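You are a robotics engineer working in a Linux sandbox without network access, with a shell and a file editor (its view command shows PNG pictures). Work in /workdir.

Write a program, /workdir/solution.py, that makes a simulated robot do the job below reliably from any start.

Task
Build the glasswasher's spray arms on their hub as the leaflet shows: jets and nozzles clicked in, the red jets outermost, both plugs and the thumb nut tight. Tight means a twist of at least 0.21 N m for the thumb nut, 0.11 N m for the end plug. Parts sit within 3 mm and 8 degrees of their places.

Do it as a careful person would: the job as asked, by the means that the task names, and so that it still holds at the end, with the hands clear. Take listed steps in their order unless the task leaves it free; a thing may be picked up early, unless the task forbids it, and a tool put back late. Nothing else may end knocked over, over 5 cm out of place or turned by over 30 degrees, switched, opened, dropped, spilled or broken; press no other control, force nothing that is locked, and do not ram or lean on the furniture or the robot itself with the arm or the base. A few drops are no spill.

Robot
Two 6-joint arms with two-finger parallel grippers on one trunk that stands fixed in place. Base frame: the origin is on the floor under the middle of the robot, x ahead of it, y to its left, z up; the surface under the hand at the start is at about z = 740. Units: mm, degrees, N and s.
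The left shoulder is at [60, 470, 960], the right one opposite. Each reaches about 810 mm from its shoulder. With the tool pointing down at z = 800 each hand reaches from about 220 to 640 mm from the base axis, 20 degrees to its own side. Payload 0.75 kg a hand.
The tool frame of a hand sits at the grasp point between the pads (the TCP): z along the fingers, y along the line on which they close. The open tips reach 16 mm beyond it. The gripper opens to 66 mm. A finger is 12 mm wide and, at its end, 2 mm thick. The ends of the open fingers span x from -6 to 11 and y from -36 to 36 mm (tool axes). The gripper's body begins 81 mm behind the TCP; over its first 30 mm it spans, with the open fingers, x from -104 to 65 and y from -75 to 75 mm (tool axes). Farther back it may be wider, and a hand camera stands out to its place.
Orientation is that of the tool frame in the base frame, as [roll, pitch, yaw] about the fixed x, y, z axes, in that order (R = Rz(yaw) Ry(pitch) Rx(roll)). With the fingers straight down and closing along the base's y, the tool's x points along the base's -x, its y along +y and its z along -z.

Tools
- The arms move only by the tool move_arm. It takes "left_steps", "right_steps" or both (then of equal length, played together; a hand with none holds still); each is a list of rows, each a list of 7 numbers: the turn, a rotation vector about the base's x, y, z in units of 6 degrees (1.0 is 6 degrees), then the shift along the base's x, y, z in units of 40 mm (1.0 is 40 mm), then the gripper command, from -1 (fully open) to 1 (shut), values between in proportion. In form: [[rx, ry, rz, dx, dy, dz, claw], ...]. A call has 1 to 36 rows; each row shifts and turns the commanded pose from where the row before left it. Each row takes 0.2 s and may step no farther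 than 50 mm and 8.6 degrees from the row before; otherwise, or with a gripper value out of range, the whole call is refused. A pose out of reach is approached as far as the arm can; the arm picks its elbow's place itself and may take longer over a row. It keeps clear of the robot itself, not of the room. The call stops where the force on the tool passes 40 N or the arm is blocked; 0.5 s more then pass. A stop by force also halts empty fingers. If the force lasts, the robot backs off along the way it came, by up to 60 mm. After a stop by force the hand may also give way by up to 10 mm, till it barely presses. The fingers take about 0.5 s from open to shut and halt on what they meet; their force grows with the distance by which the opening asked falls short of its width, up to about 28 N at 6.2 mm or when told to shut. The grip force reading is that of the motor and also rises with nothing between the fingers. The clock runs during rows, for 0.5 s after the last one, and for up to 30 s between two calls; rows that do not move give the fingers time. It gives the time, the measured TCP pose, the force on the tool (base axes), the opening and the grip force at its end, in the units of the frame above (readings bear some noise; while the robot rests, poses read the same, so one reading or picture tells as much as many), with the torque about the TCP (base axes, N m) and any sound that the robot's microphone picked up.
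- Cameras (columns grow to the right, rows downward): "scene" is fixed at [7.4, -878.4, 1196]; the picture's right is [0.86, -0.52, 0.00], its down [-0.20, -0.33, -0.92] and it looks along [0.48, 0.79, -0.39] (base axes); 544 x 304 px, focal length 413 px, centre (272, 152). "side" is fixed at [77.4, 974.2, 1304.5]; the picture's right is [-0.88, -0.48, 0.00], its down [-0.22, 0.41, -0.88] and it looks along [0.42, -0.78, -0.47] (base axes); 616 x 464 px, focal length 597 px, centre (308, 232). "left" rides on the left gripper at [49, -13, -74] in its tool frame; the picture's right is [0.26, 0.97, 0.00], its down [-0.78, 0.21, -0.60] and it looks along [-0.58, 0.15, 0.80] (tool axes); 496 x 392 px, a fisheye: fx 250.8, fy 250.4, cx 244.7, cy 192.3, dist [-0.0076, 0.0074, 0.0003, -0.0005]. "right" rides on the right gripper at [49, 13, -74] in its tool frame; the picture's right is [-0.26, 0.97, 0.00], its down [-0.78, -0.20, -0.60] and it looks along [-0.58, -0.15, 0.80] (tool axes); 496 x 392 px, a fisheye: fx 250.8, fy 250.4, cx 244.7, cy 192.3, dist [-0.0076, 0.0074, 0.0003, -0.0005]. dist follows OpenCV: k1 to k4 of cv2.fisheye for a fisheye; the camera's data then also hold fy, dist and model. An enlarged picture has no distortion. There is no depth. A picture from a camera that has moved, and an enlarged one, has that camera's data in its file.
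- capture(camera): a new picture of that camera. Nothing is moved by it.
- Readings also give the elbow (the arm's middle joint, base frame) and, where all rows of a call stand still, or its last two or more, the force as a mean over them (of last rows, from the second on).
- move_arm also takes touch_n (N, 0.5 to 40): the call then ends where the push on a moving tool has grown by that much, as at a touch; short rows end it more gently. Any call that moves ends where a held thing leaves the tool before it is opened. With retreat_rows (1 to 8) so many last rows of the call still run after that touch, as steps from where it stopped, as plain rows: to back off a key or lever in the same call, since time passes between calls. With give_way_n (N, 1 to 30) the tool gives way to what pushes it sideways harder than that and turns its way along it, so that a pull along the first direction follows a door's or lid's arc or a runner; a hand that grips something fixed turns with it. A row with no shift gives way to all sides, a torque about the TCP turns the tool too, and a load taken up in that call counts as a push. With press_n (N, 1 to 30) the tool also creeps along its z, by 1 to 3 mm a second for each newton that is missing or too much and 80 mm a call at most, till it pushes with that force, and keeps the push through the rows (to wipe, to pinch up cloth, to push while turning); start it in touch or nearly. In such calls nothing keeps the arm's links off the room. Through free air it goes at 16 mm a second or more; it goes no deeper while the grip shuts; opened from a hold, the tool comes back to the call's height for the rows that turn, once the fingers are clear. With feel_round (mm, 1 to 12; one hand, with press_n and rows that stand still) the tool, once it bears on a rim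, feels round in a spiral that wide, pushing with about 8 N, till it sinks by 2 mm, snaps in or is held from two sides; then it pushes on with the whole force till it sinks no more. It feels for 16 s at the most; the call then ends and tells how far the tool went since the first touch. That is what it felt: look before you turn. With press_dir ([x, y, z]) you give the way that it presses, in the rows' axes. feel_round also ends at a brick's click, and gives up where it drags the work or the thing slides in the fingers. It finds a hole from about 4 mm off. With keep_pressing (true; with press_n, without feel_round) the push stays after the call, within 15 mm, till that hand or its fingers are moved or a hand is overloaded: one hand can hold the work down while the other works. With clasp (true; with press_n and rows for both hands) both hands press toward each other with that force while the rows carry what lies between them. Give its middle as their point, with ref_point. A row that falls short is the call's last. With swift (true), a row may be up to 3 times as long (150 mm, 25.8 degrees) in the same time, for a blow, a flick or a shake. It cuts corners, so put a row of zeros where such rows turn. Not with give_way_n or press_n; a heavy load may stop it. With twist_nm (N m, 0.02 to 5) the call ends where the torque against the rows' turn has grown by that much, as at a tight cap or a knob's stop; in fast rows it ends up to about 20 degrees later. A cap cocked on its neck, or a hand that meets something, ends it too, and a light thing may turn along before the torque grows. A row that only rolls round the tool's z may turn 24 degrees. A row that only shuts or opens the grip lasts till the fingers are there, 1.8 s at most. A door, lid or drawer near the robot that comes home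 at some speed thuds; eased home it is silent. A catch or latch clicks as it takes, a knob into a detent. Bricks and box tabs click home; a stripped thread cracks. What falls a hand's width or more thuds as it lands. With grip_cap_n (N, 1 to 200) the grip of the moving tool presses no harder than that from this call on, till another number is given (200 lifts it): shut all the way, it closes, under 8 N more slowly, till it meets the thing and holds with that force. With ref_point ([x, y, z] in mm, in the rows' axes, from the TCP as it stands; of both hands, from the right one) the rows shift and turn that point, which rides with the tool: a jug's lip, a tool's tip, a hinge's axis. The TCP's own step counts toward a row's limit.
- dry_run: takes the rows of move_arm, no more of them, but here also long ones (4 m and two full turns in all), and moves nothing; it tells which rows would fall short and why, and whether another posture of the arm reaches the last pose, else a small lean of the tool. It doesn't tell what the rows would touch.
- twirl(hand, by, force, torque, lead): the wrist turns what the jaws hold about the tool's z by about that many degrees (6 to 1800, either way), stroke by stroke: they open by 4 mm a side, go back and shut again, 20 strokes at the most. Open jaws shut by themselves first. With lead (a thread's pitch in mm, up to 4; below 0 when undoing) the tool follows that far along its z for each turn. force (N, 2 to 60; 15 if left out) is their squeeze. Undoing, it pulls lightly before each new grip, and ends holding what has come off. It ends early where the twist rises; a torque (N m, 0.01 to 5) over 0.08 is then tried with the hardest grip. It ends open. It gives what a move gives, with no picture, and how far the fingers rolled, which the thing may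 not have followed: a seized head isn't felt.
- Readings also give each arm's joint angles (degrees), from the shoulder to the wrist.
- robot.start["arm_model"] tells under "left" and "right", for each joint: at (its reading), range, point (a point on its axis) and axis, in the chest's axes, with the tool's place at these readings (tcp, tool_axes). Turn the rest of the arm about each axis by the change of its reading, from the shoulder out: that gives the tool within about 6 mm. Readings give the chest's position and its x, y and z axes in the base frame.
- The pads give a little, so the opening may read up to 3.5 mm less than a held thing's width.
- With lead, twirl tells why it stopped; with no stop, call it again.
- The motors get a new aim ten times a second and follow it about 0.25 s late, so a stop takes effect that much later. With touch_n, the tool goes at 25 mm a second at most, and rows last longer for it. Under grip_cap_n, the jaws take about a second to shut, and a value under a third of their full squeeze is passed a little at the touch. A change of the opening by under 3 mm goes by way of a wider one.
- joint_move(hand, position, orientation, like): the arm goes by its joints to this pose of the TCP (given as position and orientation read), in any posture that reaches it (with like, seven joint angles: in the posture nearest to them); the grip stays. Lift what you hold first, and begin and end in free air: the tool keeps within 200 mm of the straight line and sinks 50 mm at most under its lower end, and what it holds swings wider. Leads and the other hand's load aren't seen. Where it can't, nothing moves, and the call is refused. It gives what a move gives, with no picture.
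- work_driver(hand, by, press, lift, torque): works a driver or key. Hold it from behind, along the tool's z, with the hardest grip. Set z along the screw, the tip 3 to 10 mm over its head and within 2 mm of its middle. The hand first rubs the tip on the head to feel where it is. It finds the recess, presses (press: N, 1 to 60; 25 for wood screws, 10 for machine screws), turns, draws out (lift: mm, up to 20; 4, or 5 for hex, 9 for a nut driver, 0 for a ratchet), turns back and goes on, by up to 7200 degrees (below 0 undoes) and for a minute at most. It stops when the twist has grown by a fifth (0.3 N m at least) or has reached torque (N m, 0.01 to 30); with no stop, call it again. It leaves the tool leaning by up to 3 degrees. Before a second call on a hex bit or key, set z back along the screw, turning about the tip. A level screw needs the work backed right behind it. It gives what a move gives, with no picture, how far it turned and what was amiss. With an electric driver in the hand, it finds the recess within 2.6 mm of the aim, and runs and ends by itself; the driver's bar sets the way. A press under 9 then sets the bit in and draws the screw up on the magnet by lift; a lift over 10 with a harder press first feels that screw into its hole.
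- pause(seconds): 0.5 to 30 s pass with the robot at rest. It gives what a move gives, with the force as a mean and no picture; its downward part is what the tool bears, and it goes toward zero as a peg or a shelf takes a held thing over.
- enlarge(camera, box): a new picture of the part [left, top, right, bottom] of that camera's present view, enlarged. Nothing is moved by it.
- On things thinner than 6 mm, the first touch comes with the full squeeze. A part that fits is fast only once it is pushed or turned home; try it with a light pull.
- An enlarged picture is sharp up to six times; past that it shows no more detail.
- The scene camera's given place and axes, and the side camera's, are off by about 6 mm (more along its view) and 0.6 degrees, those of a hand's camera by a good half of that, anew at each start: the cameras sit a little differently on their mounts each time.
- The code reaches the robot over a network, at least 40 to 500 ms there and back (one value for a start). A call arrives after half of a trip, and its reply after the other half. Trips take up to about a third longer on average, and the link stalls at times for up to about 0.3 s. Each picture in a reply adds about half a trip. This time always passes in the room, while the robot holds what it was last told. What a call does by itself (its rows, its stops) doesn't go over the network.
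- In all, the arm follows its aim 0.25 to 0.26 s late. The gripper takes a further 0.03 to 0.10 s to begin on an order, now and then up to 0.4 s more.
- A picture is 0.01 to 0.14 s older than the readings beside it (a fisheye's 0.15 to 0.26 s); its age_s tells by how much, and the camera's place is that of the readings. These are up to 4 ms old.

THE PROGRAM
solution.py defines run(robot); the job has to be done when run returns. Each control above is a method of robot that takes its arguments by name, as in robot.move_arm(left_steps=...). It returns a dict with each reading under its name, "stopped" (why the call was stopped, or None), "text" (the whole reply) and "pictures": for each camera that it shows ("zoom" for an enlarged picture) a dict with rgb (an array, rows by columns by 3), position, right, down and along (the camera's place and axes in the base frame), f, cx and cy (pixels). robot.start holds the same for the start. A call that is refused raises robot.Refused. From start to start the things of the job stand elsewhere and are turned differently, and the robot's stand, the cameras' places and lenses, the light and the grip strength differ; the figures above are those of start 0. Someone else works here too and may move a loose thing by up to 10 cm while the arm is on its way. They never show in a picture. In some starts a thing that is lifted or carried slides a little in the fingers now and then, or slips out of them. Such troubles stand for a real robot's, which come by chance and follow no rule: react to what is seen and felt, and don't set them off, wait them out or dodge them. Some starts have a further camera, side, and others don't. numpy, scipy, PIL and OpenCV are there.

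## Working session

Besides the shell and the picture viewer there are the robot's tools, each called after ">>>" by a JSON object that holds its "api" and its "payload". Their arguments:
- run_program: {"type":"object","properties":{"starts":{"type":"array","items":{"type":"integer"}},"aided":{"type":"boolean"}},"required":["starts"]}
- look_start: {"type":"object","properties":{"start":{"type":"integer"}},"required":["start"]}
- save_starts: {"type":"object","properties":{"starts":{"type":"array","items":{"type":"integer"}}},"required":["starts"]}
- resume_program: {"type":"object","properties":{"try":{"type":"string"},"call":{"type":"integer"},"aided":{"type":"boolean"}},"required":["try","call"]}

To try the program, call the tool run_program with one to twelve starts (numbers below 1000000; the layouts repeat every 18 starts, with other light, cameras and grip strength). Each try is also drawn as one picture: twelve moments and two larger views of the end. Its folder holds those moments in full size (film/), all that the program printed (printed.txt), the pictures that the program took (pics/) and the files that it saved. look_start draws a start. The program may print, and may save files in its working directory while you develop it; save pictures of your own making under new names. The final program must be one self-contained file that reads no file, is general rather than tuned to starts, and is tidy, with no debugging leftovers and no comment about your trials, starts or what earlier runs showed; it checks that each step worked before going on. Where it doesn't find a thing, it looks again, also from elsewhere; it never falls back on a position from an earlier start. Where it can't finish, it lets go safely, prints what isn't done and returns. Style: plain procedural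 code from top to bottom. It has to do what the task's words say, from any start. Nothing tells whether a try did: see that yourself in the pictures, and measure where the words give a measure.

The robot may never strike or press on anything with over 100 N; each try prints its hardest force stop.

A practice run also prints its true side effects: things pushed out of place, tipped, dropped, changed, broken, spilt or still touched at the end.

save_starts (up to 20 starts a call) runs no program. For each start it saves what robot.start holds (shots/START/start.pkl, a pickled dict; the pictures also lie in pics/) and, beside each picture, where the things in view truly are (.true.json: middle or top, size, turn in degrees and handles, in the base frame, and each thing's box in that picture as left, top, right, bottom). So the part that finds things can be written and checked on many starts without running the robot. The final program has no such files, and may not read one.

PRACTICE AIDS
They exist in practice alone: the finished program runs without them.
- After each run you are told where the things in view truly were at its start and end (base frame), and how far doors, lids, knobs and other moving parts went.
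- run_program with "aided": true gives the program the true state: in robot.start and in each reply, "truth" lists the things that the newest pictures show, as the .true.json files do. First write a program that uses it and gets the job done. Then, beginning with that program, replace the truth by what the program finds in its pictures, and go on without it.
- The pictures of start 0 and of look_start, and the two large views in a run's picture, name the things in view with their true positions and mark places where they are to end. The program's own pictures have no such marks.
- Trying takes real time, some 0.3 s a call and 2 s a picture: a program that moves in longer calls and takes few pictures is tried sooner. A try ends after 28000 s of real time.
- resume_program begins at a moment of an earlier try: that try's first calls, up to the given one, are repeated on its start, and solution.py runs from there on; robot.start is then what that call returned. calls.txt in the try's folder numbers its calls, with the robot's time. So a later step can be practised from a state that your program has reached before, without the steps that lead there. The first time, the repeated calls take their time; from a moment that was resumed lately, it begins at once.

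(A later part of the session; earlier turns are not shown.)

```bash
cd /workdir && cat dev/src/k_do.py dev/y1.py dev/src/dbg.py 2>/dev/null || (cat dev/dbg.py)
```

```text
# ---------------------------------------------------------------- taking and leaving parts

def approach(leg):
    """Hovers over the leg's thing and measures it; False if the plan has to be made anew."""
    hand, thing = leg.hand, leg.part

    def target():
        return handle_of(thing) if leg.slides else thing

    def cost():
        return grip_costs(hand, target(), leg.grip[None], obstacles(thing))[0]

    planned, expected = posed(thing, thing.place, thing.axes), cost()
    place, axes = grip_pose(target(), leg.grip)
    hand.opening = min(66, thing.shape.spread * 2 + 30)
    if not travel(hand, place - (HOVER + 25 * (thing is world.hub)) * axes[:, 2], axes):
        back_off(hand)
        survey()
        return False
    if not inspect(hand, thing) and not (back_off(hand, 30) and inspect(hand, thing)):
        survey()
        return False
    return (cost() < expected + 1.5 and angle_between(planned.axes[:, 2], thing.axes[:, 2]) < 10
            and norm(planned.place - thing.place) < 12)


def reach_in(hand, thing, grip, gap=GAP):
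    """Brings the open fingers round a thing, first to just before it; False if they don't get there."""
    place, axes = grip_pose(thing, grip)
    hand.opening = min(66, thing.shape.width + 2 * gap) if thing.shape.width else 0
    before = np.clip(thing.shape.band[1] - (place + axes @ FINGERTIP - thing.place) @ thing.axes[:, 2], 8, 16) + 6
    return settle(hand, place - before * axes[:, 2], axes, 1.8, 3) and settle(hand, place, axes, 1.4, 2)


def grasp(hand, thing, grip, gap=GAP):
    """Shuts the fingers on a thing; if they don't hold it alone and squarely, they let go and back off."""
    if reach_in(hand, thing, grip, gap):
        set_jaws(hand, 0)
        log("  grip", reading(hand, "opening"), reading(hand, "gripper_force"))  #DBG
        if is_gripped(hand, thing):
            return True
        set_jaws(hand, thing.shape.width + 2 * gap)
    back_off(hand)
    return False


def take_hold(hand, part, grip):
    """Notes the part as held; the fingers have centred and squared it."""
    place, axes = grip_pose(part, grip)
    miss = axes.T @ (true_pose(hand)[0] - place) * [1, 0, 1]
    place, axes = grip_pose(part, grip * [1, 1, 1, 0])
    note_hold(hand, part, place + axes @ miss, axes)
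    hand.held = part


def is_lost(hand):
    """Whether the part has left the fingers; if so, it is looked for."""
    if reading(hand, "opening") > hand.held.shape.width / 2:
        return False
    log("LOST", hand.held.kind, true_pose(hand)[0])  #DBG
    hand.held = None
    call("pause", seconds=2)
    back_off(hand, 25)
    survey()
    return True


def let_go(hand):
    part = hand.held
    relax(hand)
    move_to(part, held_pose(hand))
    set_jaws(hand, part.shape.width + 2 * GAP)
    hand.held = None
    back_off(hand)


def best_release(hand, goal, rise):
    """The cost and the axes of the best way to turn the held part at its goal."""
    turns = goal.axes @ about(2, np.arange(0, 360, 6 if goal.shape.round else 180))
    costs = pose_costs(hand, *tool_for(hand, goal.place, turns), goal.shape.width + 6, obstacles(hand.held), rise)
    return costs.min(), turns[costs.argmin()]


def bring_over(hand, goal, height):
    """Carries the held part to so far above its goal and looks how it sits; returns its axes there, or None."""
    for _ in range(2):
        cost, axes = best_release(hand, goal, 15)
        if cost > 40:
            return None
        place, tool = tool_for(hand, goal.place + height * goal.axes[:, 2] * (goal.axes[2, 2] > 0.5)
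                               + height * UP * (goal.axes[2, 2] <= 0.5), axes)
        if not travel(hand, place, tool) or not is_gripped(hand, hand.held):
            return None
        see_held(hand)
        if norm(turn_of(held_pose(hand).axes @ axes.T)) < 8:
            break
    return axes


def put_down(hand, goal):
    """Sets the held part on the table; False if it is still in the hand."""
    part, axes = hand.held, bring_over(hand, goal, 22)
    if axes is not None and settle(hand, *tool_for(hand, goal.place + 5 * UP, axes), 2, 2):
        glide(hand, *tool_for(hand, goal.place - 2 * UP, axes), 4)
        if not is_lost(hand):
            let_go(hand)
            if not inspect(hand, part):
                survey()
        return True
    return is_lost(hand)


def set_aside(hand):
    """Puts the held part down wherever its grip allows."""
    part = hand.held
    move_to(part, held_pose(hand))
    poses = waiting_poses(part, keep_out(world.hub.place), [hand])
    if part.shape.round:
        poses += lying_poses(poses[:2])
    costs = [toll + 5 * (pose.axes[2, 2] < 0.5) + best_release(hand, pose, 15)[0] for toll, pose in poses]
    if not any(put_down(hand, poses[index][1]) for index in np.argsort(costs)[:3]):
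        raise RuntimeError(f"no place was found for the {part.kind}")


def slide(leg):
    """Draws the hub by its boss, or a flat part under the fingertips, over the table."""
    hand, thing, shift = leg.hand, leg.part, (leg.goal.place - leg.part.place) * [1, 1, 0]
    if thing is world.hub:
        force, ready = 13 * unit(shift), grasp(hand, handle_of(thing), leg.grip, 7)
    else:
        force, ready = 1.5 * unit(shift) - 4 * UP, reach_in(hand, handle_of(thing), leg.grip) or not back_off(hand)
        ready = ready and glide(hand, true_pose(hand)[0] - 3 * UP, true_pose(hand)[1], 4, force=force * UP)
    if not ready:
        return
    start, axes = true_pose(hand)
    count = int(norm(shift) / 30) + 1
    for index in range(1, count + 5):
        target = start + shift * min(1, index / count)
        if not glide(hand, target, axes, 9, force=force):
            break
        miss = (true_pose(hand)[0] - target) * [1, 1, 0]
        if index >= count and miss @ unit(shift) > -5:
            break
        if thing is world.hub:
            force = force - 0.4 * miss
            force *= min(1, 26 / norm(force))
    relax(hand)
    thing.place = thing.place + (true_pose(hand)[0] - start) * [1, 1, 0]
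    if thing is world.hub:
        set_jaws(hand, 54)
    back_off(hand, HOVER + 25)
    set_jaws(hand, 66)
    if not inspect(hand, thing, 6):
        survey()


# ---------------------------------------------------------------- fitting parts

CLICKING = ("red jet", "blue jet", "nozzle")
TWIST = {"end plug": 0.11, "thumb nut": 0.21}


def heights_of(step):
    """How far above its seat a part is clear of its carrier, and how far above it the two first fit closely."""
    kind, _, (_, _, height), _ = STEPS[step]
    if SHAPES[kind].stem:
        return SHAPES[kind].stem, SHAPES[kind].stem
    return 152 - height, (54 if height < 54 else 130 if height < 130 else 152) - height


def seat_offset(step, part):
    seat = seat_of(step)
    return (part.place - seat.place) @ seat.axes


def push_home(hand, step, axes):
    """Lowers the held part onto its carrier and presses it home; False if it catches on the way."""
    seat, entry = seat_of(step), heights_of(step)[1]
    up, world.heard = seat.axes[:, 2], ""

    def lower(height, speed, push):
        moved = glide(hand, *tool_for(hand, seat.place + height * up, axes), speed, force=-push * up)
        log("    at", height, push, seat_offset(step, held_pose(hand)), world.heard.strip())  #DBG
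        return seat_offset(step, held_pose(hand))[2] if moved else np.inf

    if not settle(hand, *tool_for(hand, seat.place + (entry + 4) * up, axes), 0.9, 5):
        return False
    if seat.kind == "thumb nut":
        return lower(entry - 4, 4, 0) < entry + 1
    if lower(max(entry - 9, 0), 5, 0) > entry - 3 and lower(max(entry - 9, 0), 5, 3) > entry - 3:
        return False
    if seat.kind == "end plug":
        return lower(2, 4, 2) < 6.5
    if seat.kind in CLICKING:
        for push in (3, 7, 11, 16):
            if "snap" not in world.heard and lower(0, 4, push) > entry - 3:
                return False
        return "snap" in world.heard or seat_offset(step, held_pose(hand))[2] < 0.5
    return lower(0, 12, 0) < 1 or lower(-1, 4, 2) < 2.5 or lower(-1, 4, 7) < 2.5


def is_seated(hand, step, part):
    """Looks whether the part sits on its carrier as it should; screwed parts only have to stand on their threads."""
    result = fit(part, [look(hand, middle_of(part), min(35 + 4 * part.shape.spread, 300))],
                 [2, 2, 2, 3, 3, 0] if part.shape.small else [2, 2, 2, 1, 1, 2 * (not part.shape.round)],
                 others=[thing for thing in [world.hub] + list(world.fitted.values()) if thing is not part])
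    offset, tilt = seat_offset(step, result), angle_between(result.axes[:, 2], seat_of(step).axes[:, 2])
    log("  seated?", step, "v", len(DBG.views) - 1, offset, "tilt", tilt, "sup", result.support)  #DBG
    if result.support < 0.3:
        return False
    move_to(part, result)
    highest = heights_of(step)[1] if part.kind in TWIST else 4 if "snap" in world.heard else 2.5
    return norm(offset[:2]) < (7 if part.shape.stem else 3) and -5 < offset[2] < highest and tilt < 9


def fit_on(hand, step):
    """Puts the held part on its carrier; if it won't go on, it is set aside for a new try."""
    part, height = hand.held, heights_of(step)[0] + 14
    axes = bring_over(hand, seat_of(step), height)
    for attempt in range(4 if axes is not None else 0):
        if not see_carrier(hand, step, [held_pose(hand)]):
            set_aside(hand)
            return survey()
        seat = seat_of(step)
        axes = seat.axes @ about(2, np.round(bearing(seat.axes.T @ axes[:, 0]) / 6) * 6 if part.shape.round
                                 else 180 * (axes[:, 0] @ seat.axes[:, 0] < 0))
        if push_home(hand, step, axes) and is_gripped(hand, part):
            let_go(hand)
            if is_seated(hand, step, part):
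                world.loose = [other for other in world.loose if other is not part]
                world.fitted[step] = part
                part.axes = part.axes if part.axes[:, 0] @ seat.axes[:, 0] > 0 else part.axes @ about(2, 180)
            elif not inspect(hand, part):
                survey()
            return
        log("RETRY", step)  #DBG
        if not is_gripped(hand, part) or not glide(hand, *tool_for(hand, seat.place + height * seat.axes[:, 2], axes), rest=1):
            break
        see_held(hand)
    if not is_lost(hand):
        set_aside(hand)


def carry_out(leg, step=None):
    """Does one leg: a slide, a move to a waiting place, or, with a step, the fitting of its part."""
    hand, part = leg.hand, leg.part
    log("LEG", step, part.kind, part.place, hand.name, leg.grip, "slide" if leg.slides else "", "to", leg.goal.place, "cost", leg.cost)  #DBG
    if not approach(leg):
        return
    if leg.slides:
        return slide(leg)
    if not grasp(hand, part, leg.grip):
        return
    take_hold(hand, part, leg.grip)
    place, axes = true_pose(hand)
    on_spindle = norm((part.place - world.hub.place)[:2]) < 12
    rise = world.hub.place[2] + 166 - part.place[2] if on_spindle else 15
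    glide(hand, place + rise * UP - (0 if on_spindle else 12) * axes[:, 2], axes, 15)
    if is_lost(hand):
        return
    if step is not None:
        fit_on(hand, step)
    elif not put_down(hand, leg.goal):
        set_aside(hand)


# ---------------------------------------------------------------- screwing

def plan_strokes(part):
    """The hand, and the grips from first to last, of the best clockwise stroke about the part's axis."""
    best, azimuths = (np.inf, None, None), np.arange(360, -150, -10)
    for hand in world.hands:
        for lean in np.arange(0, 46, 5):
            options = grid([lean], [0], azimuths, [0])
            costs = grip_costs(hand, part, options, obstacles(part), 5) + (lean / 30) ** 2
            for count in (16, 13, 10, 7, 5):
                worst = np.lib.stride_tricks.sliding_window_view(costs, count).max(1) + 24 / (count - 1)
                best = min(best, (worst.min(), hand, options[worst.argmin():][:count]), key=lambda option: option[0])
    log("  strokes", best[0], best[1] and best[1].name, best[1] and best[2][[0, -1]].ravel())  #DBG
    return best[1:]


def wrist_twist(hand):
    """The clockwise twist that the fingers exert about the upright, from the wrist's last joint."""
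    axis = true_pose(hand)[1][:, 2]
    return np.dot(reading(hand, "moment"), read_pose(hand)[1][:, 2]) / axis[2]


def swing(hand, part, grip, azimuth, speed, **options):
    """Turns the tool about the part's axis from its present azimuth to another one."""
    now = azimuth + wrap(bearing(true_pose(hand)[1][:, 1]) - 90 - azimuth)
    arc = grid(grip[:1], grip[1:2], np.linspace(now, azimuth, int(abs(now - azimuth) / 10) + 2)[1:], [0])
    return follow([(hand, joints_of(hand, *grip_pose(part, arc)))], speed, **options)


def see_screw(hand, part):
    """Follows a screwed part's height and place; its axis is taken as upright."""
    others = [thing for thing in world.fitted.values() if thing is not part]
    result = fit(part, [look(hand, middle_of(part), 80)], [1.5, 1.5, 1.2, 1.5, 1.5, 0], others=others)
    log("    screw", "v", len(DBG.views) - 1, result.place, result.place - part.place, "tilt", tilt_of(result.axes[:, 2]), "sup", result.support)  #DBG
    if result.support > 0.3:
        part.place = (part.place + result.place) / 2
    return result.support > 0.3


def proves_tight(hand, part, grip, needed):
    """Turns on in small steps till the wrist's twist is well over what is needed."""
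    for step in range(1, 10):
        if not swing(hand, part, grip, grip[2] - 5 * step, 30) or not is_gripped(hand, part):
            return False
        log("    twist", wrist_twist(hand))  #DBG
        if wrist_twist(hand) > 1.25 * needed + 0.12:
            return True
    return False


def tighten(step):
    """Screws a plug or the nut down stroke by stroke; True once it is tight and down on its seat."""
    fitted = world.fitted[step]
    part, needed = posed(fitted, fitted.place, np.eye(3)), TWIST[fitted.kind]
    hand, stroke = plan_strokes(world.fitted.pop(step) and part)
    world.fitted[step] = fitted
    if hand is None:
        return False
    first, opening, tight, resisted = stroke[0], part.shape.width + 10, False, False
    place, axes = grip_pose(part, first)
    hand.opening = opening + 14
    if not travel(hand, place - HOVER * axes[:, 2], axes):
        return False
    result = fit(part, [look(hand, middle_of(part), 90)], [2.5, 2.5, 2, 3, 3, 0])
    part.place = result.place
    if result.support > 0.3 and reach_in(hand, part, first, 5):
        for _ in range(int(4500 / (first[2] - stroke[-1, 2]))):
            set_jaws(hand, 0)
            if not is_gripped(hand, part):
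                break
            pressed = posed(part, part.place - 1.5 * UP, part.axes)
            if resisted:
                tight, resisted = proves_tight(hand, pressed, first, needed), False
            else:
                resisted = not swing(hand, pressed, first, stroke[-1, 2], 45, twist_nm=needed + 0.08) or wrist_twist(hand) > needed
            log("  stroke", resisted, tight, wrist_twist(hand), bearing(true_pose(hand)[1][:, 1]) - 90 - first[2], reading(hand, "opening"))  #DBG
            if not is_gripped(hand, part):
                break
            relax(hand)
            set_jaws(hand, opening)
            if tight or not swing(hand, part, first, first[2], 45) or not see_screw(hand, part):
                break
    set_jaws(hand, opening)
    back_off(hand)
    see_carrier(hand, step, [])
    move_to(fitted, part)
    return is_seated(hand, step, fitted) and tight and seat_offset(step, fitted)[2] < 3


# ---------------------------------------------------------------- the job

def prepare_site():
    """Clears a place where the hands reach all of the work, and draws the hub there."""
    for _ in range(3):
        site = choose_site()
        for _ in range(30):
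            areas = keep_out(site)
            leg = min([NO_WAY] + [plan_way(part, None, areas) for part in in_the_way(areas)], key=lambda option: option.cost)
            if leg.goal is None:
                break
            carry_out(leg)
        if norm(site - world.hub.place) < 8:
            return
        leg = plan_hub_slide(site)
        if leg.goal is not None:
            carry_out(leg)


def do_step(step):
    kind = STEPS[step][0]
    for _ in range(16):
        if step not in world.fitted:
            seat, areas = seat_of(step), keep_out(world.hub.place) if SHAPES[kind].round else []
            leg = min([NO_WAY] + [plan_way(part, seat, areas) for part in loose_for(step)], key=lambda option: option.cost)
            if leg.goal is None:
                survey()
            else:
                carry_out(leg, step if leg.goal is seat else None)
        elif kind not in TWIST or tighten(step):
            return
    raise RuntimeError(f"the {kind} could not be fitted")


def main(robot):
    set_up(robot)
    if not restore(robot):
        for hand in world.hands: anchor(hand)
        if CACHED: cached_survey(start_no()%18)
        else: survey()
        checkpoint('survey'); world.next=-1
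    if getattr(world,'next',-1)<0: prepare_site(); world.next=0; checkpoint('site')
    for step in range(world.next,len(STEPS)):
        do_step(step); world.next=step+1; checkpoint(step)
    for hand in world.hands: park(hand)
    print('ALL DONE'); log('ALL DONE')
CACHED=True
def run(robot): guarded(main,robot)
import pickle, time, traceback, os
np.set_printoptions(precision=1, suppress=True, linewidth=200)
DBG = Record(views=[], file=None, truth={}, on=True, t0=time.time())
def log(*a):
    if not DBG.on: return
    if DBG.file is None: DBG.file = open('log.txt', 'w')
    a = [round(float(x), 2) if isinstance(x, (float, np.floating)) else x for x in a]
    print('%6.1f' % world.reading.get('time', 0), *a, file=DBG.file, flush=True)
def plain(x):
    return x
def debug_view(view, reply):
    view.number = len(DBG.views)
    d = {k: v for k, v in vars(view).items() if k not in ('hand', 'rgb')}
    d.update(hand=view.hand.name, png=cv2.imencode('.png', view.rgb)[1].tobytes(), truth=reply.get('truth'), time=world.reading['time'], held=getattr(view.hand.held, 'kind', None))
    DBG.views.append(d)
def debug_save():
    hands = [{k: v for k, v in vars(h).items() if k in ('name', 'side', 'shoulder', 'offset', 'given_mount', 'mount', 'lens')} for h in world.hands]
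    pickle.dump(dict(views=DBG.views, hands=hands, extra=getattr(DBG, 'extra', None)), open('log.pkl', 'wb'))
def guarded(fn, robot):
    try: fn(robot)
    except Exception:
        log(traceback.format_exc()); print(traceback.format_exc()[-400:])
    finally:
        log('cpu', time.process_time(), 'wall', time.time() - DBG.t0); debug_save()


TRUE_NAME={'hub':'spray arm hub','blue jet':'wash jet','red jet':'drive jet','nozzle':'rinse nozzle'}
def gauge(things,T):
    "rigid 2D map from truth to my frame, and the residuals"
    A=[];B=[];N=[]
    for t in T:
        c=[p for p in things if TRUE_NAME.get(p.kind,p.kind)==t['name']]
        if not c: N.append(t['name']+' MISSING'); continue
        mid=lambda p:p.place+p.shape.height/2*p.axes[:,2]
        p=min(c,key=lambda p:norm(mid(p)-t['centre']))
        if norm(mid(p)-t['centre'])>30: N.append(t['name']+' WRONG'); continue
        A.append(t['centre']);B.append(mid(p))
    A=np.array(A,float);B=np.array(B); a=A.mean(0);b=B.mean(0); z=((B-b)[:,0]+1j*(B-b)[:,1])@((A-a)[:,0]-1j*(A-a)[:,1]); R=about(2,np.degrees(np.angle(z)))
    return R,b-R@a,B-b-(A-a)@R.T,N
def start_no(): return int(os.getcwd().split('_start')[-1].split('/')[0].split('_')[0])
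def cached_survey(s):
    set_calibration(np.load(f'/workdir/runs/sv{s}/cal.npy'),[])
    L=pickle.load(open(f'/workdir/runs/sv{s}/things.pkl','rb')); T=[new_thing(*a) for a in L]
    world.trays,world.room,world.table,world.hub,world.loose=T[:3],T[3:6],T[6],T[7],T[8:]; world.leaflet=T[5]; world.fitted={}
    for h,g in zip(world.hands,np.load(f'/workdir/runs/sv{s}/grey.npy')): h.grey=g
DBG.calls=0
def debug_fit(f,views,others):
    for v in views:
        if getattr(v,'number',None) is not None and v.number<len(DBG.views): DBG.views[v.number].setdefault('drawn',[]).append(visible_edges(f,v,list(others))[1].astype(np.float32))
def debug_call(name,args,reply):
    DBG.calls+=1
    if reply.get('truth'): DBG.truth=reply['truth']
    odd={k:v for k,v in reply.items() if not k.startswith(('left','right','chest')) and 'times;' not in k and 'so far' not in k and k not in('stopped','text','time','pictures','truth')}
    if reply['stopped'] or odd: log('      ',name,reply['stopped'] or '',odd or '')
def checkpoint(tag):
    log('CHECKPOINT',tag,'call',DBG.calls)
    d={k:v for k,v in vars(world).items() if k not in('robot',)}; d['reading']={k:v for k,v in world.reading.items() if k!='pictures'}
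    pickle.dump((d,DBG.calls),open(f'cp_{tag}.pkl','wb'))
def restore(robot):
    "dev/resume.txt names a checkpoint"
    if robot.start['time']<.01: return False
    d,DBG.calls=pickle.load(open('/workdir/runs/'+open('/workdir/dev/resume.txt').read().strip(),'rb')); vars(world).update(d); world.robot=robot
    for t in world.loose+list(world.fitted.values())+[world.hub]: t.shape=SHAPES[t.kind]
    for h in world.hands: h.bias=getattr(h,'bias',np.zeros(6))
    return True
DBG.extra=[]
def debug_lag(hand,reply,options):
    if not options and not reply['stopped']: DBG.extra.append(dict(hand=hand.name,cmd=hand.command.copy(),q=joints_of(hand,*read_pose(hand)),F=reading(hand,'force'),M=reading(hand,'moment'),t=reply['time'],held=getattr(hand.held,'kind',None),bias=hand.bias.copy()))
```

```bash
cd /workdir && cat dev/src/b_calib.py dev/src/c_fit.py dev/src/d_things.py
```

```text
# ---------------------------------------------------------------- calibration

def feature_matches(views):
    """View numbers and camera rays of the features that two pictures share."""
    sift, found = cv2.SIFT_create(1200, contrastThreshold=0.012, enable_precise_upscale=True), []
    for view in views:
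        keys, marks = sift.detectAndCompute(cv2.cvtColor(view.rgb, cv2.COLOR_RGB2GRAY), clear_of_fingers(view, 3))
        found.append((to_rays(view.lens, np.array([key.pt for key in keys])),
                      np.sqrt(marks / marks.sum(1, keepdims=True))))
    pairs, first, second = [], [], []
    for i, (rays_i, marks_i) in enumerate(found):
        for j, (rays_j, marks_j) in enumerate(found[:i]):
            likeness = marks_i @ marks_j.T
            best, rows = likeness.argmax(1), np.arange(len(likeness))
            top, mutual = likeness[rows, best], likeness.argmax(0)[best] == rows
            likeness[rows, best] = 0
            good = mutual & (1 - top < 0.62 * (1 - likeness.max(1)))
            pairs += [(i, j)] * good.sum()
            first.append(rays_i[good])
            second.append(rays_j[best[good]])
    return np.array(pairs), np.vstack(first), np.vstack(second)


def set_calibration(values, views):
    for hand, own in zip(world.hands, values.reshape(2, 12)):
        hand.offset = own[:6]
        hand.mount = (hand.given_mount[0] + own[6:9], turn(own[9:]) @ hand.given_mount[1])
    for view in views:
        locate_view(view)


def calibrate(views):
    """Finds the joints' true zeros and the cameras' true mounts, so that the rays of shared features meet.

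    Returns the points where they meet.
    """
    pairs, first, second = feature_matches(views)
    spread = np.tile([0.7, 0.7, 0.7, 2.5, 2.5, 2.5, 2.5, 2.5, 2.5, 0.3, 0.3, 0.3], 2)

    def misfit(values):
        set_calibration(values, views)
        places, axes = np.array([view.place for view in views]), np.array([view.axes for view in views])
        a, b = apply(axes[pairs[:, 0]], first), apply(axes[pairs[:, 1]], second)
        base, across = places[pairs[:, 1]] - places[pairs[:, 0]], np.cross(a, b)
        skew = (base * across).sum(1) / np.hypot(norm(np.cross(base, a)), norm(np.cross(base, b)))
        ranges = [(np.cross(base, ray) * across).sum(1) / (norm(across) ** 2 + 1e-9) for ray in (b, a)]
        ahead = (np.minimum(*ranges) > 60) & (np.maximum(*ranges) < 2500)
        return np.degrees(skew), ahead, places[pairs[:, 0]] + ranges[0][:, None] * a

    values = np.zeros(24)
    for scale in np.r_[np.geomspace(3, 0.1, 16), [0.1] * 4]:
        skew, ahead, _ = misfit(values)
        slopes = np.stack([(misfit(values + 0.01 * step)[0] - skew) / 0.01 for step in np.eye(24)], 1)
        weight = ahead / (1 + (skew / scale) ** 2) ** 2 / (2 * scale) ** 2
        normal = slopes.T @ (weight[:, None] * slopes) + np.diag(spread ** -2.0)
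        values = values - np.linalg.solve(normal, slopes.T @ (weight * skew) + values / spread ** 2)
    skew, ahead, points = misfit(values)
    agree = ahead & (np.abs(skew) < 0.15)
    log("calibration", len(skew), agree.sum(), values, np.sqrt(np.diag(np.linalg.inv(normal))) * 10)  #DBG
    DBG.cal = values  #DBG
    return points[agree]


# ---------------------------------------------------------------- solids

def circle(radius, x=0.0, y=0.0, count=32):
    return [x, y] + radius * heading(np.arange(count) * 360 / count)[:, :2]


def rectangle(length, width, corner=0.01):
    arcs = [heading(np.linspace(start, start + 90, 5))[:, :2] * corner
            + np.sign(heading(start + 45)[:2]) * [length / 2 - corner, width / 2 - corner] for start in range(0, 360, 90)]
    return np.vstack(arcs)


def edge_of(outline, height, step):
    """Evenly spaced points and their tangents along a closed outline at a height."""
    loop = np.vstack([outline, outline[:1]])
    lengths = np.r_[0, np.cumsum(norm(np.diff(loop, axis=0)) + 1e-9)]
    count = max(20, int(lengths[-1] / step))
    at = (np.arange(count) + 0.5) * lengths[-1] / count
    points = np.c_[along(loop, lengths, at), np.full(count, height)]
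    ahead = along(loop, lengths, at + 0.45 * min(2, at[0])) - along(loop, lengths, at - 0.45 * min(2, at[0]))
    return np.hstack([points, unit(np.c_[ahead, np.zeros(count)])])


def section(outlines, cell):
    """A raster of the area inside the first outline and outside the others."""
    corner = outlines[0].min(0) - 2 * cell
    raster = np.zeros(((outlines[0].max(0) - corner) / cell + 3).astype(int)[::-1], np.uint8)
    cv2.fillPoly(raster, [np.round((outline - corner) / cell * 16).astype(np.int32) for outline in outlines], 1, shift=4)
    return Record(raster=cv2.erode(raster, np.ones((3, 3))), corner=corner, cell=cell)


def lathe(profile, marks=(), step=2.5, smooth=()):
    """A solid of revolution from its (radius, height) outline; marks are further circles on its surface."""
    profile = np.array(profile, float)
    circles = [point for i, point in enumerate(profile) if point[0] > 0 and i not in smooth] + list(marks)
    walls = [(a, b) for a, b in zip(profile[:-1], profile[1:]) if b[1] - a[1] > 1.5 and min(a[0], b[0]) > 0]
    return Record(round=True, walls=walls, step=step, section=section([profile - [0.5, 0] * (profile[:, :1] == 0)], 0.15),
                  edges=np.vstack([edge_of(circle(radius, count=96), height, step) for radius, height in circles]))


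def prism(outline, low, high, holes=(), step=4.0, foot=True):
    """An upright solid with holes that open at its top."""
    edges = [edge_of(outline, high, step)] + [edge_of(hole, high, step / 2) for hole in holes]
    return Record(round=False, walls=[], low=low, high=high, section=section([outline], 0.3),
                  edges=np.vstack(edges + [edge_of(outline, low, 2 * step)] * foot))


def inside(solid, points):
    flat = np.stack([norm(points[..., :2]), points[..., 2]], -1) if solid.round else points[..., :2]
    cut = solid.section
    cells = np.clip(np.round((flat - cut.corner) / cut.cell).astype(int), 0, np.array(cut.raster.shape[::-1]) - 1)
    filled = cut.raster[cells[..., 1], cells[..., 0]] > 0
    return filled if solid.round else filled & (points[..., 2] > solid.low + 0.1) & (points[..., 2] < solid.high - 0.1)


def outline_seen_from(solid, eye):
    """The solid's edges, and the lines along which its round walls turn away from the eye."""
    edges = [solid.edges]
    for (r0, z0), (r1, z1) in solid.walls:
        cosine = (r0 + (r1 - r0) / (z1 - z0) * (eye[2] - z0)) / (norm(eye[:2]) + 1e-9)
        share = np.linspace(0, 1, int((z1 - z0) / solid.step * 2) + 3)[1:-1, None]
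        for side in (-1, 1) if abs(cosine) < 1 else ():
            out = heading(bearing(eye) + side * np.degrees(np.arccos(cosine)))
            foot, line = r0 * out + z0 * UP, (r1 - r0) * out + (z1 - z0) * UP
            edges.append(np.hstack([foot + share * line, 0 * share + unit(line)]))
    return np.vstack(edges)


def hidden(points, eye, things):
    """Which points lie behind one of the things, as seen from the eye."""
    strides = np.r_[0.6, 1.2, 2, 3, 4.5, 6, 8, 10, 12.5, 15:40:3, 42:170:6]
    line = points[:, None] + strides[:, None] * unit(eye - points)[:, None]
    covered = np.zeros(len(points), bool)
    for thing in things:
        near = norm(line - thing.place) < thing.shape.reach
        local, filled = (line[near] - thing.place) @ thing.axes, np.zeros(near.shape, bool)
        filled[near] = np.any([inside(solid, local) for solid in thing.shape.solids], 0)
        covered |= filled.any(1)
    return covered


def sample(image, pixels):
    """Image values between pixels, for an array of pixels of any shape."""
    flat = pixels.reshape(-1, 2).astype(np.float32)
    padded = np.resize(flat, (len(flat) // 1000 + 1, 1000, 2))
    values = cv2.remap(image, padded, None, cv2.INTER_LINEAR, borderMode=cv2.BORDER_CONSTANT)
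    return values.reshape((-1,) + image.shape[2:])[:len(flat)].reshape(pixels.shape[:-1] + image.shape[2:])


def visible_edges(thing, view, others):
    """Edge points of the thing that the view shows, their pixels and the edges' normals in the picture."""
    eye = (view.place - thing.place) @ thing.axes
    edges = np.vstack([outline_seen_from(solid, eye) for solid in thing.shape.solids])
    points, tangents = thing.place + edges[:, :3] @ thing.axes.T, edges[:, 3:] @ thing.axes.T
    pixels = project(view, points)
    shown = (sample(usable(view), pixels) == 255) & ((points - view.place) @ view.axes[:, 2] > 20)
    shown[shown] = ~hidden(points[shown], view.place, [thing] + others)
    ahead = unit(project(view, points[shown] + 0.1 * tangents[shown]) - pixels[shown])
    return points[shown], pixels[shown], ahead[:, ::-1] * [1, -1]


# ---------------------------------------------------------------- fitting shapes to pictures

def brightness(rgb):
    """Colours on a scale on which a change of light is about a shift."""
    return np.log(rgb.astype(np.float32) + 25)


def edge_field(image, faint):
    """Each pixel's edge strength from 0 to 1, as a vector at twice the angle of the edge's normal."""
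    dx, dy = (cv2.Scharr(image, -1, *order, scale=1 / 32).reshape(image.shape[:2] + (-1,)) for order in ((1, 0), (0, 1)))
    xx, yy, xy = (dx * dx).mean(2), (dy * dy).mean(2), (dx * dy).mean(2)
    return np.dstack([xx - yy, 2 * xy]) / (xx + yy + faint ** 2)[..., None]


def doubled(normals):
    return np.stack([normals[..., 0] ** 2 - normals[..., 1] ** 2, 2 * normals[..., 0] * normals[..., 1]], -1)


def usable(view):
    if not hasattr(view, "usable"):
        view.usable = clear_of_fingers(view, 0.9)
    return view.usable


def prepare(view):
    if not hasattr(view, "field"):
        view.smooth = cv2.GaussianBlur(brightness(view.rgb), (0, 0), 1.1 if view.lens.dist is None else 0.6)
        slope = cv2.Scharr(view.smooth, -1, 1, 0, scale=1 / 32)
        view.faint = max(0.003, 3.5 * float(np.median(np.abs(slope[usable(view) > 0])))) if usable(view).any() else 1.0
        view.field = edge_field(view.smooth, 2 * view.faint) * (usable(view) > 0)[..., None]


def moved(thing, change, frame, pivot):
    """The thing shifted along and turned about the frame's axes, by mm and degrees."""
    rotation = turn(frame @ change[3:])
    return Record(**{**vars(thing), "axes": rotation @ thing.axes,
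                     "place": pivot + frame @ change[:3] + rotation @ (thing.place - pivot)})


def pixel_slopes(view, points, pixels, frame, pivot):
    """How the pixels move with each of the six ways of moving."""
    steps = [np.broadcast_to(axis, points.shape) for axis in frame.T]
    steps += [np.cross(np.radians(axis), points - pivot) for axis in frame.T]
    return np.stack([(project(view, points + 0.05 * step) - pixels) / 0.05 for step in steps], -1)


def nearest_edges(view, pixels, normals, reach, gate):
    """Distance along each normal to the most likely edge of the picture, and that edge's strength."""
    offsets = np.arange(-reach - 1, reach + 1.1, 0.5)
    line = pixels[:, None] + offsets[:, None] * normals[:, None]
    profile = sum(sample(view.smooth, line + side * normals[:, None, ::-1] * [1, -1]) for side in (-1.5, 0, 1.5)) / 3
    slope = np.sqrt(((profile[:, 2:] - profile[:, :-2]) ** 2).mean(2))
    before, here, after = slope[:, :-2], slope[:, 1:-1], slope[:, 2:]
    strength = here ** 2 / (here ** 2 + (1.5 * view.faint) ** 2) * ((here >= before) & (here > after))
    strength = strength * (sample(gate, line[:, 2:-2]) > 127)
    best = (strength * here ** 0.3 * np.exp(-(offsets[2:-2] / reach) ** 2)).argmax(1)[:, None]
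    before, here, after, strength = (np.take_along_axis(a, best, 1)[:, 0] for a in (before, here, after, strength))
    between = np.clip((before - after) / np.minimum(2 * (before - 2 * here + after), -1e-9), -0.5, 0.5)
    return offsets[2:-2][best[:, 0]] + 0.5 * between, strength


def fit(thing, views, spread, frame=np.eye(3), others=(), gates=None, tries=400):
    """The pose near the thing's, within the six spreads, whose edges lie best on those of the pictures.

    Returns a copy of the thing; its support is the share of its edge points that found an edge.
    """
    spread, total = np.array(spread, float) + 1e-4, np.zeros(6)
    pivot, others, chance = thing.place + thing.shape.middle * thing.axes[:, 2], list(others), np.random.default_rng(0)
    gates = gates or [usable(view) for view in views]
    for view in views:
        prepare(view)

    def look():
        now, seen = moved(thing, total, frame, pivot), []
        for view, gate in zip(views, gates):
            points, pixels, normals = visible_edges(now, view, others)
            if len(points) > 8:
                seen.append((view, gate, pixels, normals, pixel_slopes(view, points, pixels, frame, pivot + frame @ total[:3])))
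        return seen

    width = np.diag(spread)
    for stage in range(7 if tries else 0):
        if stage in (0, 2, 4):
            seen, centre = look(), total.copy()
        guesses = total + np.vstack([np.zeros(6), chance.normal(size=(tries * (3 if stage == 0 else 1), 6)) @ width])
        score, count = np.zeros(len(guesses)), 1
        for view, gate, pixels, normals, slopes in seen:
            stride = len(pixels) * len(seen) // 500 + 1
            pixels, normals, slopes = pixels[::stride], normals[::stride], slopes[::stride]
            blur = np.clip(0.2 * np.sqrt((((normals[:, None] @ slopes)[:, 0] @ width.T) ** 2).sum(1).mean()), 0.6, 6)
            field = cv2.GaussianBlur(view.field * (gate > 0)[..., None], (0, 0), blur) * max(1.0, blur / 2)
            at = pixels + np.einsum("nij,gj->gni", slopes, guesses - centre, optimize=True)
            score, count = score + np.einsum("gni,ni->g", sample(field, at), doubled(normals)), count + len(pixels)
        order = np.argsort(0.002 * ((guesses / spread) ** 2).sum(1) - score / count)
        total, elite = guesses[order[0]], guesses[order[:16]]
        width = np.linalg.cholesky((elite - total).T @ (elite - total) / 32 + 0.12 * width.T @ width).T
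    support, count = 0.0, 0
    for reach in (4, 3, 2.5, 2):
        seen = look()
        if not seen:
            break
        found = [nearest_edges(view, pixels, normals, reach, gate) for view, gate, pixels, normals, _ in seen]
        gaps, strength = (np.concatenate(column) for column in zip(*found))
        slopes, step = np.vstack([(normals[:, None] @ slopes)[:, 0] for *_, normals, slopes in seen]), np.zeros(6)
        for _ in range(5):
            weight = strength / (1 + ((gaps - slopes @ step) / (0.4 * reach)) ** 2) ** 2
            normal = slopes.T @ (weight[:, None] * slopes) / 4 + np.diag(spread ** -2.0)
            step = np.linalg.solve(normal, slopes.T @ (weight * gaps) / 4 - total / spread ** 2)
        total, count = total + step, len(gaps)
        support = float(np.mean(strength * np.exp(-((gaps - slopes @ step) / 1.5) ** 2)))
    result = moved(thing, total, frame, pivot)
    result.support, result.count = support, count
    debug_fit(result, views, others)  #DBG
    return result


# ---------------------------------------------------------------- the things of the job

def block(length, width, corner, low, high, wall=1e3):
    """A rounded box for keeping clear of; with a wall it is hollow."""
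    return length / 2, width / 2, corner, low, high, wall


def drum(radius, low, high, wall=1e3):
    return block(2 * radius, 2 * radius, radius, low, high, wall)


def shape_of(solids, blocks, **more):
    blocks = np.array(blocks, float)
    height, spread = blocks[:, 4].max(), (norm(blocks[:, :2] - blocks[:, 2:3]) + blocks[:, 2]).max()
    return Record(**{"solids": solids, "blocks": blocks, "height": height, "middle": height / 2, "spread": spread,
                     "reach": np.hypot(spread, height) + 1, "round": solids[0].round, "small": spread < 30, "hue": None,
                     "stem": 0.0, **more})


def stemmed(profile, hue, marks=()):
    """A jet, nozzle or plug: a head that the fingers hold, on a stem."""
    (radius, stem), (_, shoulder), height = profile[4], profile[5], profile[-1][1]
    return shape_of([lathe(profile, marks, 1.5)], [drum(profile[3][0], 0, stem), drum(radius, stem, height)],
                    profile=profile, hue=hue, stem=stem, width=2 * radius, band=(stem, shoulder))


def bush(profile, hue):
    radius, height = np.max(profile, 0)
    return shape_of([lathe(profile, step=2)], [drum(radius, 0, height)], profile=profile, hue=hue, width=2 * radius,
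                    band=(0, height))


def spray_arm(length, width, end, height, slot, holes):
    corners = np.vstack([circle(width / 2), circle(end, length / 2 - end), circle(end, end - length / 2)])
    outline = cv2.convexHull(corners.astype(np.float32))[:, 0].astype(float)
    holes = [rectangle(*slot)] + [circle(radius, side * x) for x, radius in holes for side in (-1, 1)]
    return shape_of([prism(outline, 0, height, holes)], [block(length, width / 2 + end, end, 0, height),
                                                         block(length / 3, width, 5, 0, height)],
                    width=width, band=(0, height))


def spindle(radius, flat):
    return np.clip(circle(radius, count=64), [-radius, -flat], [radius, flat])


def space(length, width, low, high):
    """A box that is only kept clear of."""
    return shape_of([prism(rectangle(9, 9), low, high)], [block(length, width, 0, low, high)])


def tray(length, width, floor, rim):
    return shape_of([prism(rectangle(length - 4, width - 4, 12), rim - 3, rim - 2, step=8, foot=False)],
                    [block(length, width, 12, 0, floor), block(length, width, 12, 0, rim, 5)])


JET = [(0, 0), (3.5, 0), (5, 3), (5, 8.5), (9, 8.5), (9, 19.6), (6, 22.8), (0, 22.8)]
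NOZZLE = [(0, 0), (2.6, 0), (3.9, 2.5), (3.9, 7.5), (7.5, 7.5), (7.5, 17), (4.5, 20), (0, 20)]
PLUG = [(0, 0), (5.3, 0), (7.75, 2.5), (7.75, 10.3), (12.2, 10.3), (12.2, 31.7), (0, 31.7)]
SCREEN = [(19.2, 0), (58.5, 0), (58.5, 7.5), (55, 7.5), (55, 1.5), (23.6, 1.5), (23.6, 26), (19.2, 26)]
SHAPES = {
    "hub": shape_of([prism(rectangle(200, 140, 2), 0, 10), lathe([(0, 10), (18, 10), (18, 48), (15, 54), (0, 54)], step=2),
                     prism(spindle(10, 7.2), 54, 127, step=1.5), prism(spindle(8, 5.2), 127, 130, step=1.5, foot=False),
                     lathe([(0, 130), (4, 130), (4, 151), (3, 152), (0, 152)], step=1.5)],
                    [block(200, 140, 2, 0, 10), drum(18, 10, 54), drum(10, 54, 130), drum(4, 130, 152)], middle=10),
    "table": shape_of([prism(rectangle(600, 1200), -1, 0, step=10, foot=False)], [block(600, 1200, 0, -40, 0)]),
    "ground": space(3000, 3000, -200, 0),
    "crossbar": space(260, 1260, 0, 110),
    "leaflet": space(330, 460, -100, 0),
    "round the plate": space(224, 164, 0, 1),
    "under the wash arm": space(400, 96, 0, 1),
    "under the rinse arm": space(76, 310, 0, 1),
    "boss": shape_of([lathe([(0, 10), (18, 10), (18, 48), (0, 48)])], [drum(18, 10, 54)], width=36, band=(16, 30)),
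    "spot": shape_of([lathe([(0, 0), (4, 0), (4, 1), (0, 1)])], [drum(4, 0, 1)], width=0, band=(0, 1)),
    "mat tray": tray(384, 240, 8, 13),
    "steel tray": tray(326, 232, 4, 11),
    "rack": shape_of([prism(rectangle(140, 190, 5), 0, 10, step=6, foot=False)], [block(140, 190, 5, 0, 10)]),
    "scrap screen": shape_of([lathe(SCREEN, step=3)], [drum(58.5, 0, 2), drum(58.5, 0, 7.5, 4), drum(23.6, 0, 26)],
                             width=47.2, band=(6, 26)),
    "bearing ring": bush([(10.5, 0), (20, 0), (20, 12), (11.5, 12), (10.5, 11)], None),
    "spacer sleeve": bush([(10.35, 0), (15, 0), (15, 26), (11.35, 26), (10.35, 25.2)], 143),
    "thrust washer": bush([(4.5, 0), (15, 0), (15, 8), (5.5, 8), (4.5, 7)], 25),
    "thumb nut": bush([(4.5, 0), (16, 0), (16, 18), (14, 20), (0, 20)], 42),
    "wash arm": spray_arm(360, 46, 17.5, 22, (20.8, 14.8), [(48, 5.8), (80, 5.8), (112, 5.8), (162, 8.4)]),
    "rinse arm": spray_arm(280, 36, 11, 16, (14.8, 20.8), [(60, 4.6), (115, 4.6)]),
    "end plug": stemmed(PLUG, "black"),
    "blue jet": stemmed(JET, 221, [(3.15, 22.9)]),
    "red jet": stemmed(JET, 2, [(3.15, 22.9)]),
    "nozzle": stemmed(NOZZLE, 47, [(2.2, 20.1)]),
}

# The leaflet's steps: the part, the step whose part carries it (None: the hub), and its place and turn on that.
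WASH_ARM, RINSE_ARM = 2, 12
STEPS = ([("scrap screen", None, (0, 0, 12), 0), ("bearing ring", None, (0, 0, 54), 0), ("wash arm", None, (0, 0, 66), 0)]
         + [("end plug", WASH_ARM, (x, 0, 11.7), 0) for x in (-162, 162)]
         + [("red jet", WASH_ARM, (x, 0, 13.5), 0) for x in (-112, 112)]
         + [("blue jet", WASH_ARM, (x, 0, 13.5), 0) for x in (-48, 48, -80, 80)]
         + [("spacer sleeve", None, (0, 0, 88), 0), ("rinse arm", None, (0, 0, 114), 90)]
         + [("nozzle", RINSE_ARM, (x, 0, 8.5), 0) for x in (-60, 60, -115, 115)]
         + [("thrust washer", None, (0, 0, 130), 0), ("thumb nut", None, (0, 0, 138), 0)])


def new_thing(kind, place, axes=np.eye(3)):
    return Record(kind=kind, shape=SHAPES[kind], place=np.array(place, float), axes=axes)


def posed(thing, place, axes):
    return Record(**{**vars(thing), "place": place, "axes": axes})


def move_to(thing, pose):
    thing.place, thing.axes = pose.place, pose.axes


def carrier_of(step):
    """What the step's part goes on: as it was seen if it is fitted, else where it is going to be."""
    under = STEPS[step][1]
    return world.hub if under is None else world.fitted.get(under) or seat_of(under)


def seat_of(step):
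    (kind, _, place, yaw), carrier = STEPS[step], carrier_of(step)
    return new_thing(kind, carrier.place + carrier.axes @ place, carrier.axes @ about(2, yaw))


def loose_for(step):
    return [part for part in world.loose if part.kind == STEPS[step][0]]


def middle_of(thing):
    return thing.place + thing.shape.middle * thing.axes[..., 2]


def box_distance(a, b):
    return np.hypot(np.maximum(a, 0), np.maximum(b, 0)) + np.minimum(np.maximum(a, b), 0)


def side_distance(box, local):
    """How far points in a thing's axes lie outside the plan of one of its blocks."""
    length, width, corner, _, _, wall = box
    flat = box_distance(np.abs(local[..., 0]) - length + corner, np.abs(local[..., 1]) - width + corner) - corner
    return np.maximum(flat, -wall - flat)


def distance_to(thing, points):
    """How far the points lie outside the thing's blocks; negative inside."""
    local = (points - thing.place) @ thing.axes
    return np.min([box_distance(side_distance(box, local), np.maximum(box[3] - local[..., 2], local[..., 2] - box[4]))
                   for box in thing.shape.blocks], 0)


def plan_distance(thing, points):
    """How far the points lie beside the thing, seen from above."""
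    flat = (points[..., :2] - middle_of(thing)[:2]) @ about(2, bearing(thing.axes[:, 0]))[:2, :2]
    if thing.axes[2, 2] < 0.99 and thing.shape.round:
        return norm(flat) - max(thing.shape.spread, thing.shape.middle) - 2
    return np.min([side_distance(box, flat) for box in thing.shape.blocks], 0)


def floor_height(points, trays):
    """The height of the table, the tray or the rack at the points."""
    heights = np.full(points.shape[:-1], TABLE)
    for thing, top in zip(trays, (8, 4, 14)):
        heights[plan_distance(thing, points) < 0] = TABLE + top
    return heights
```

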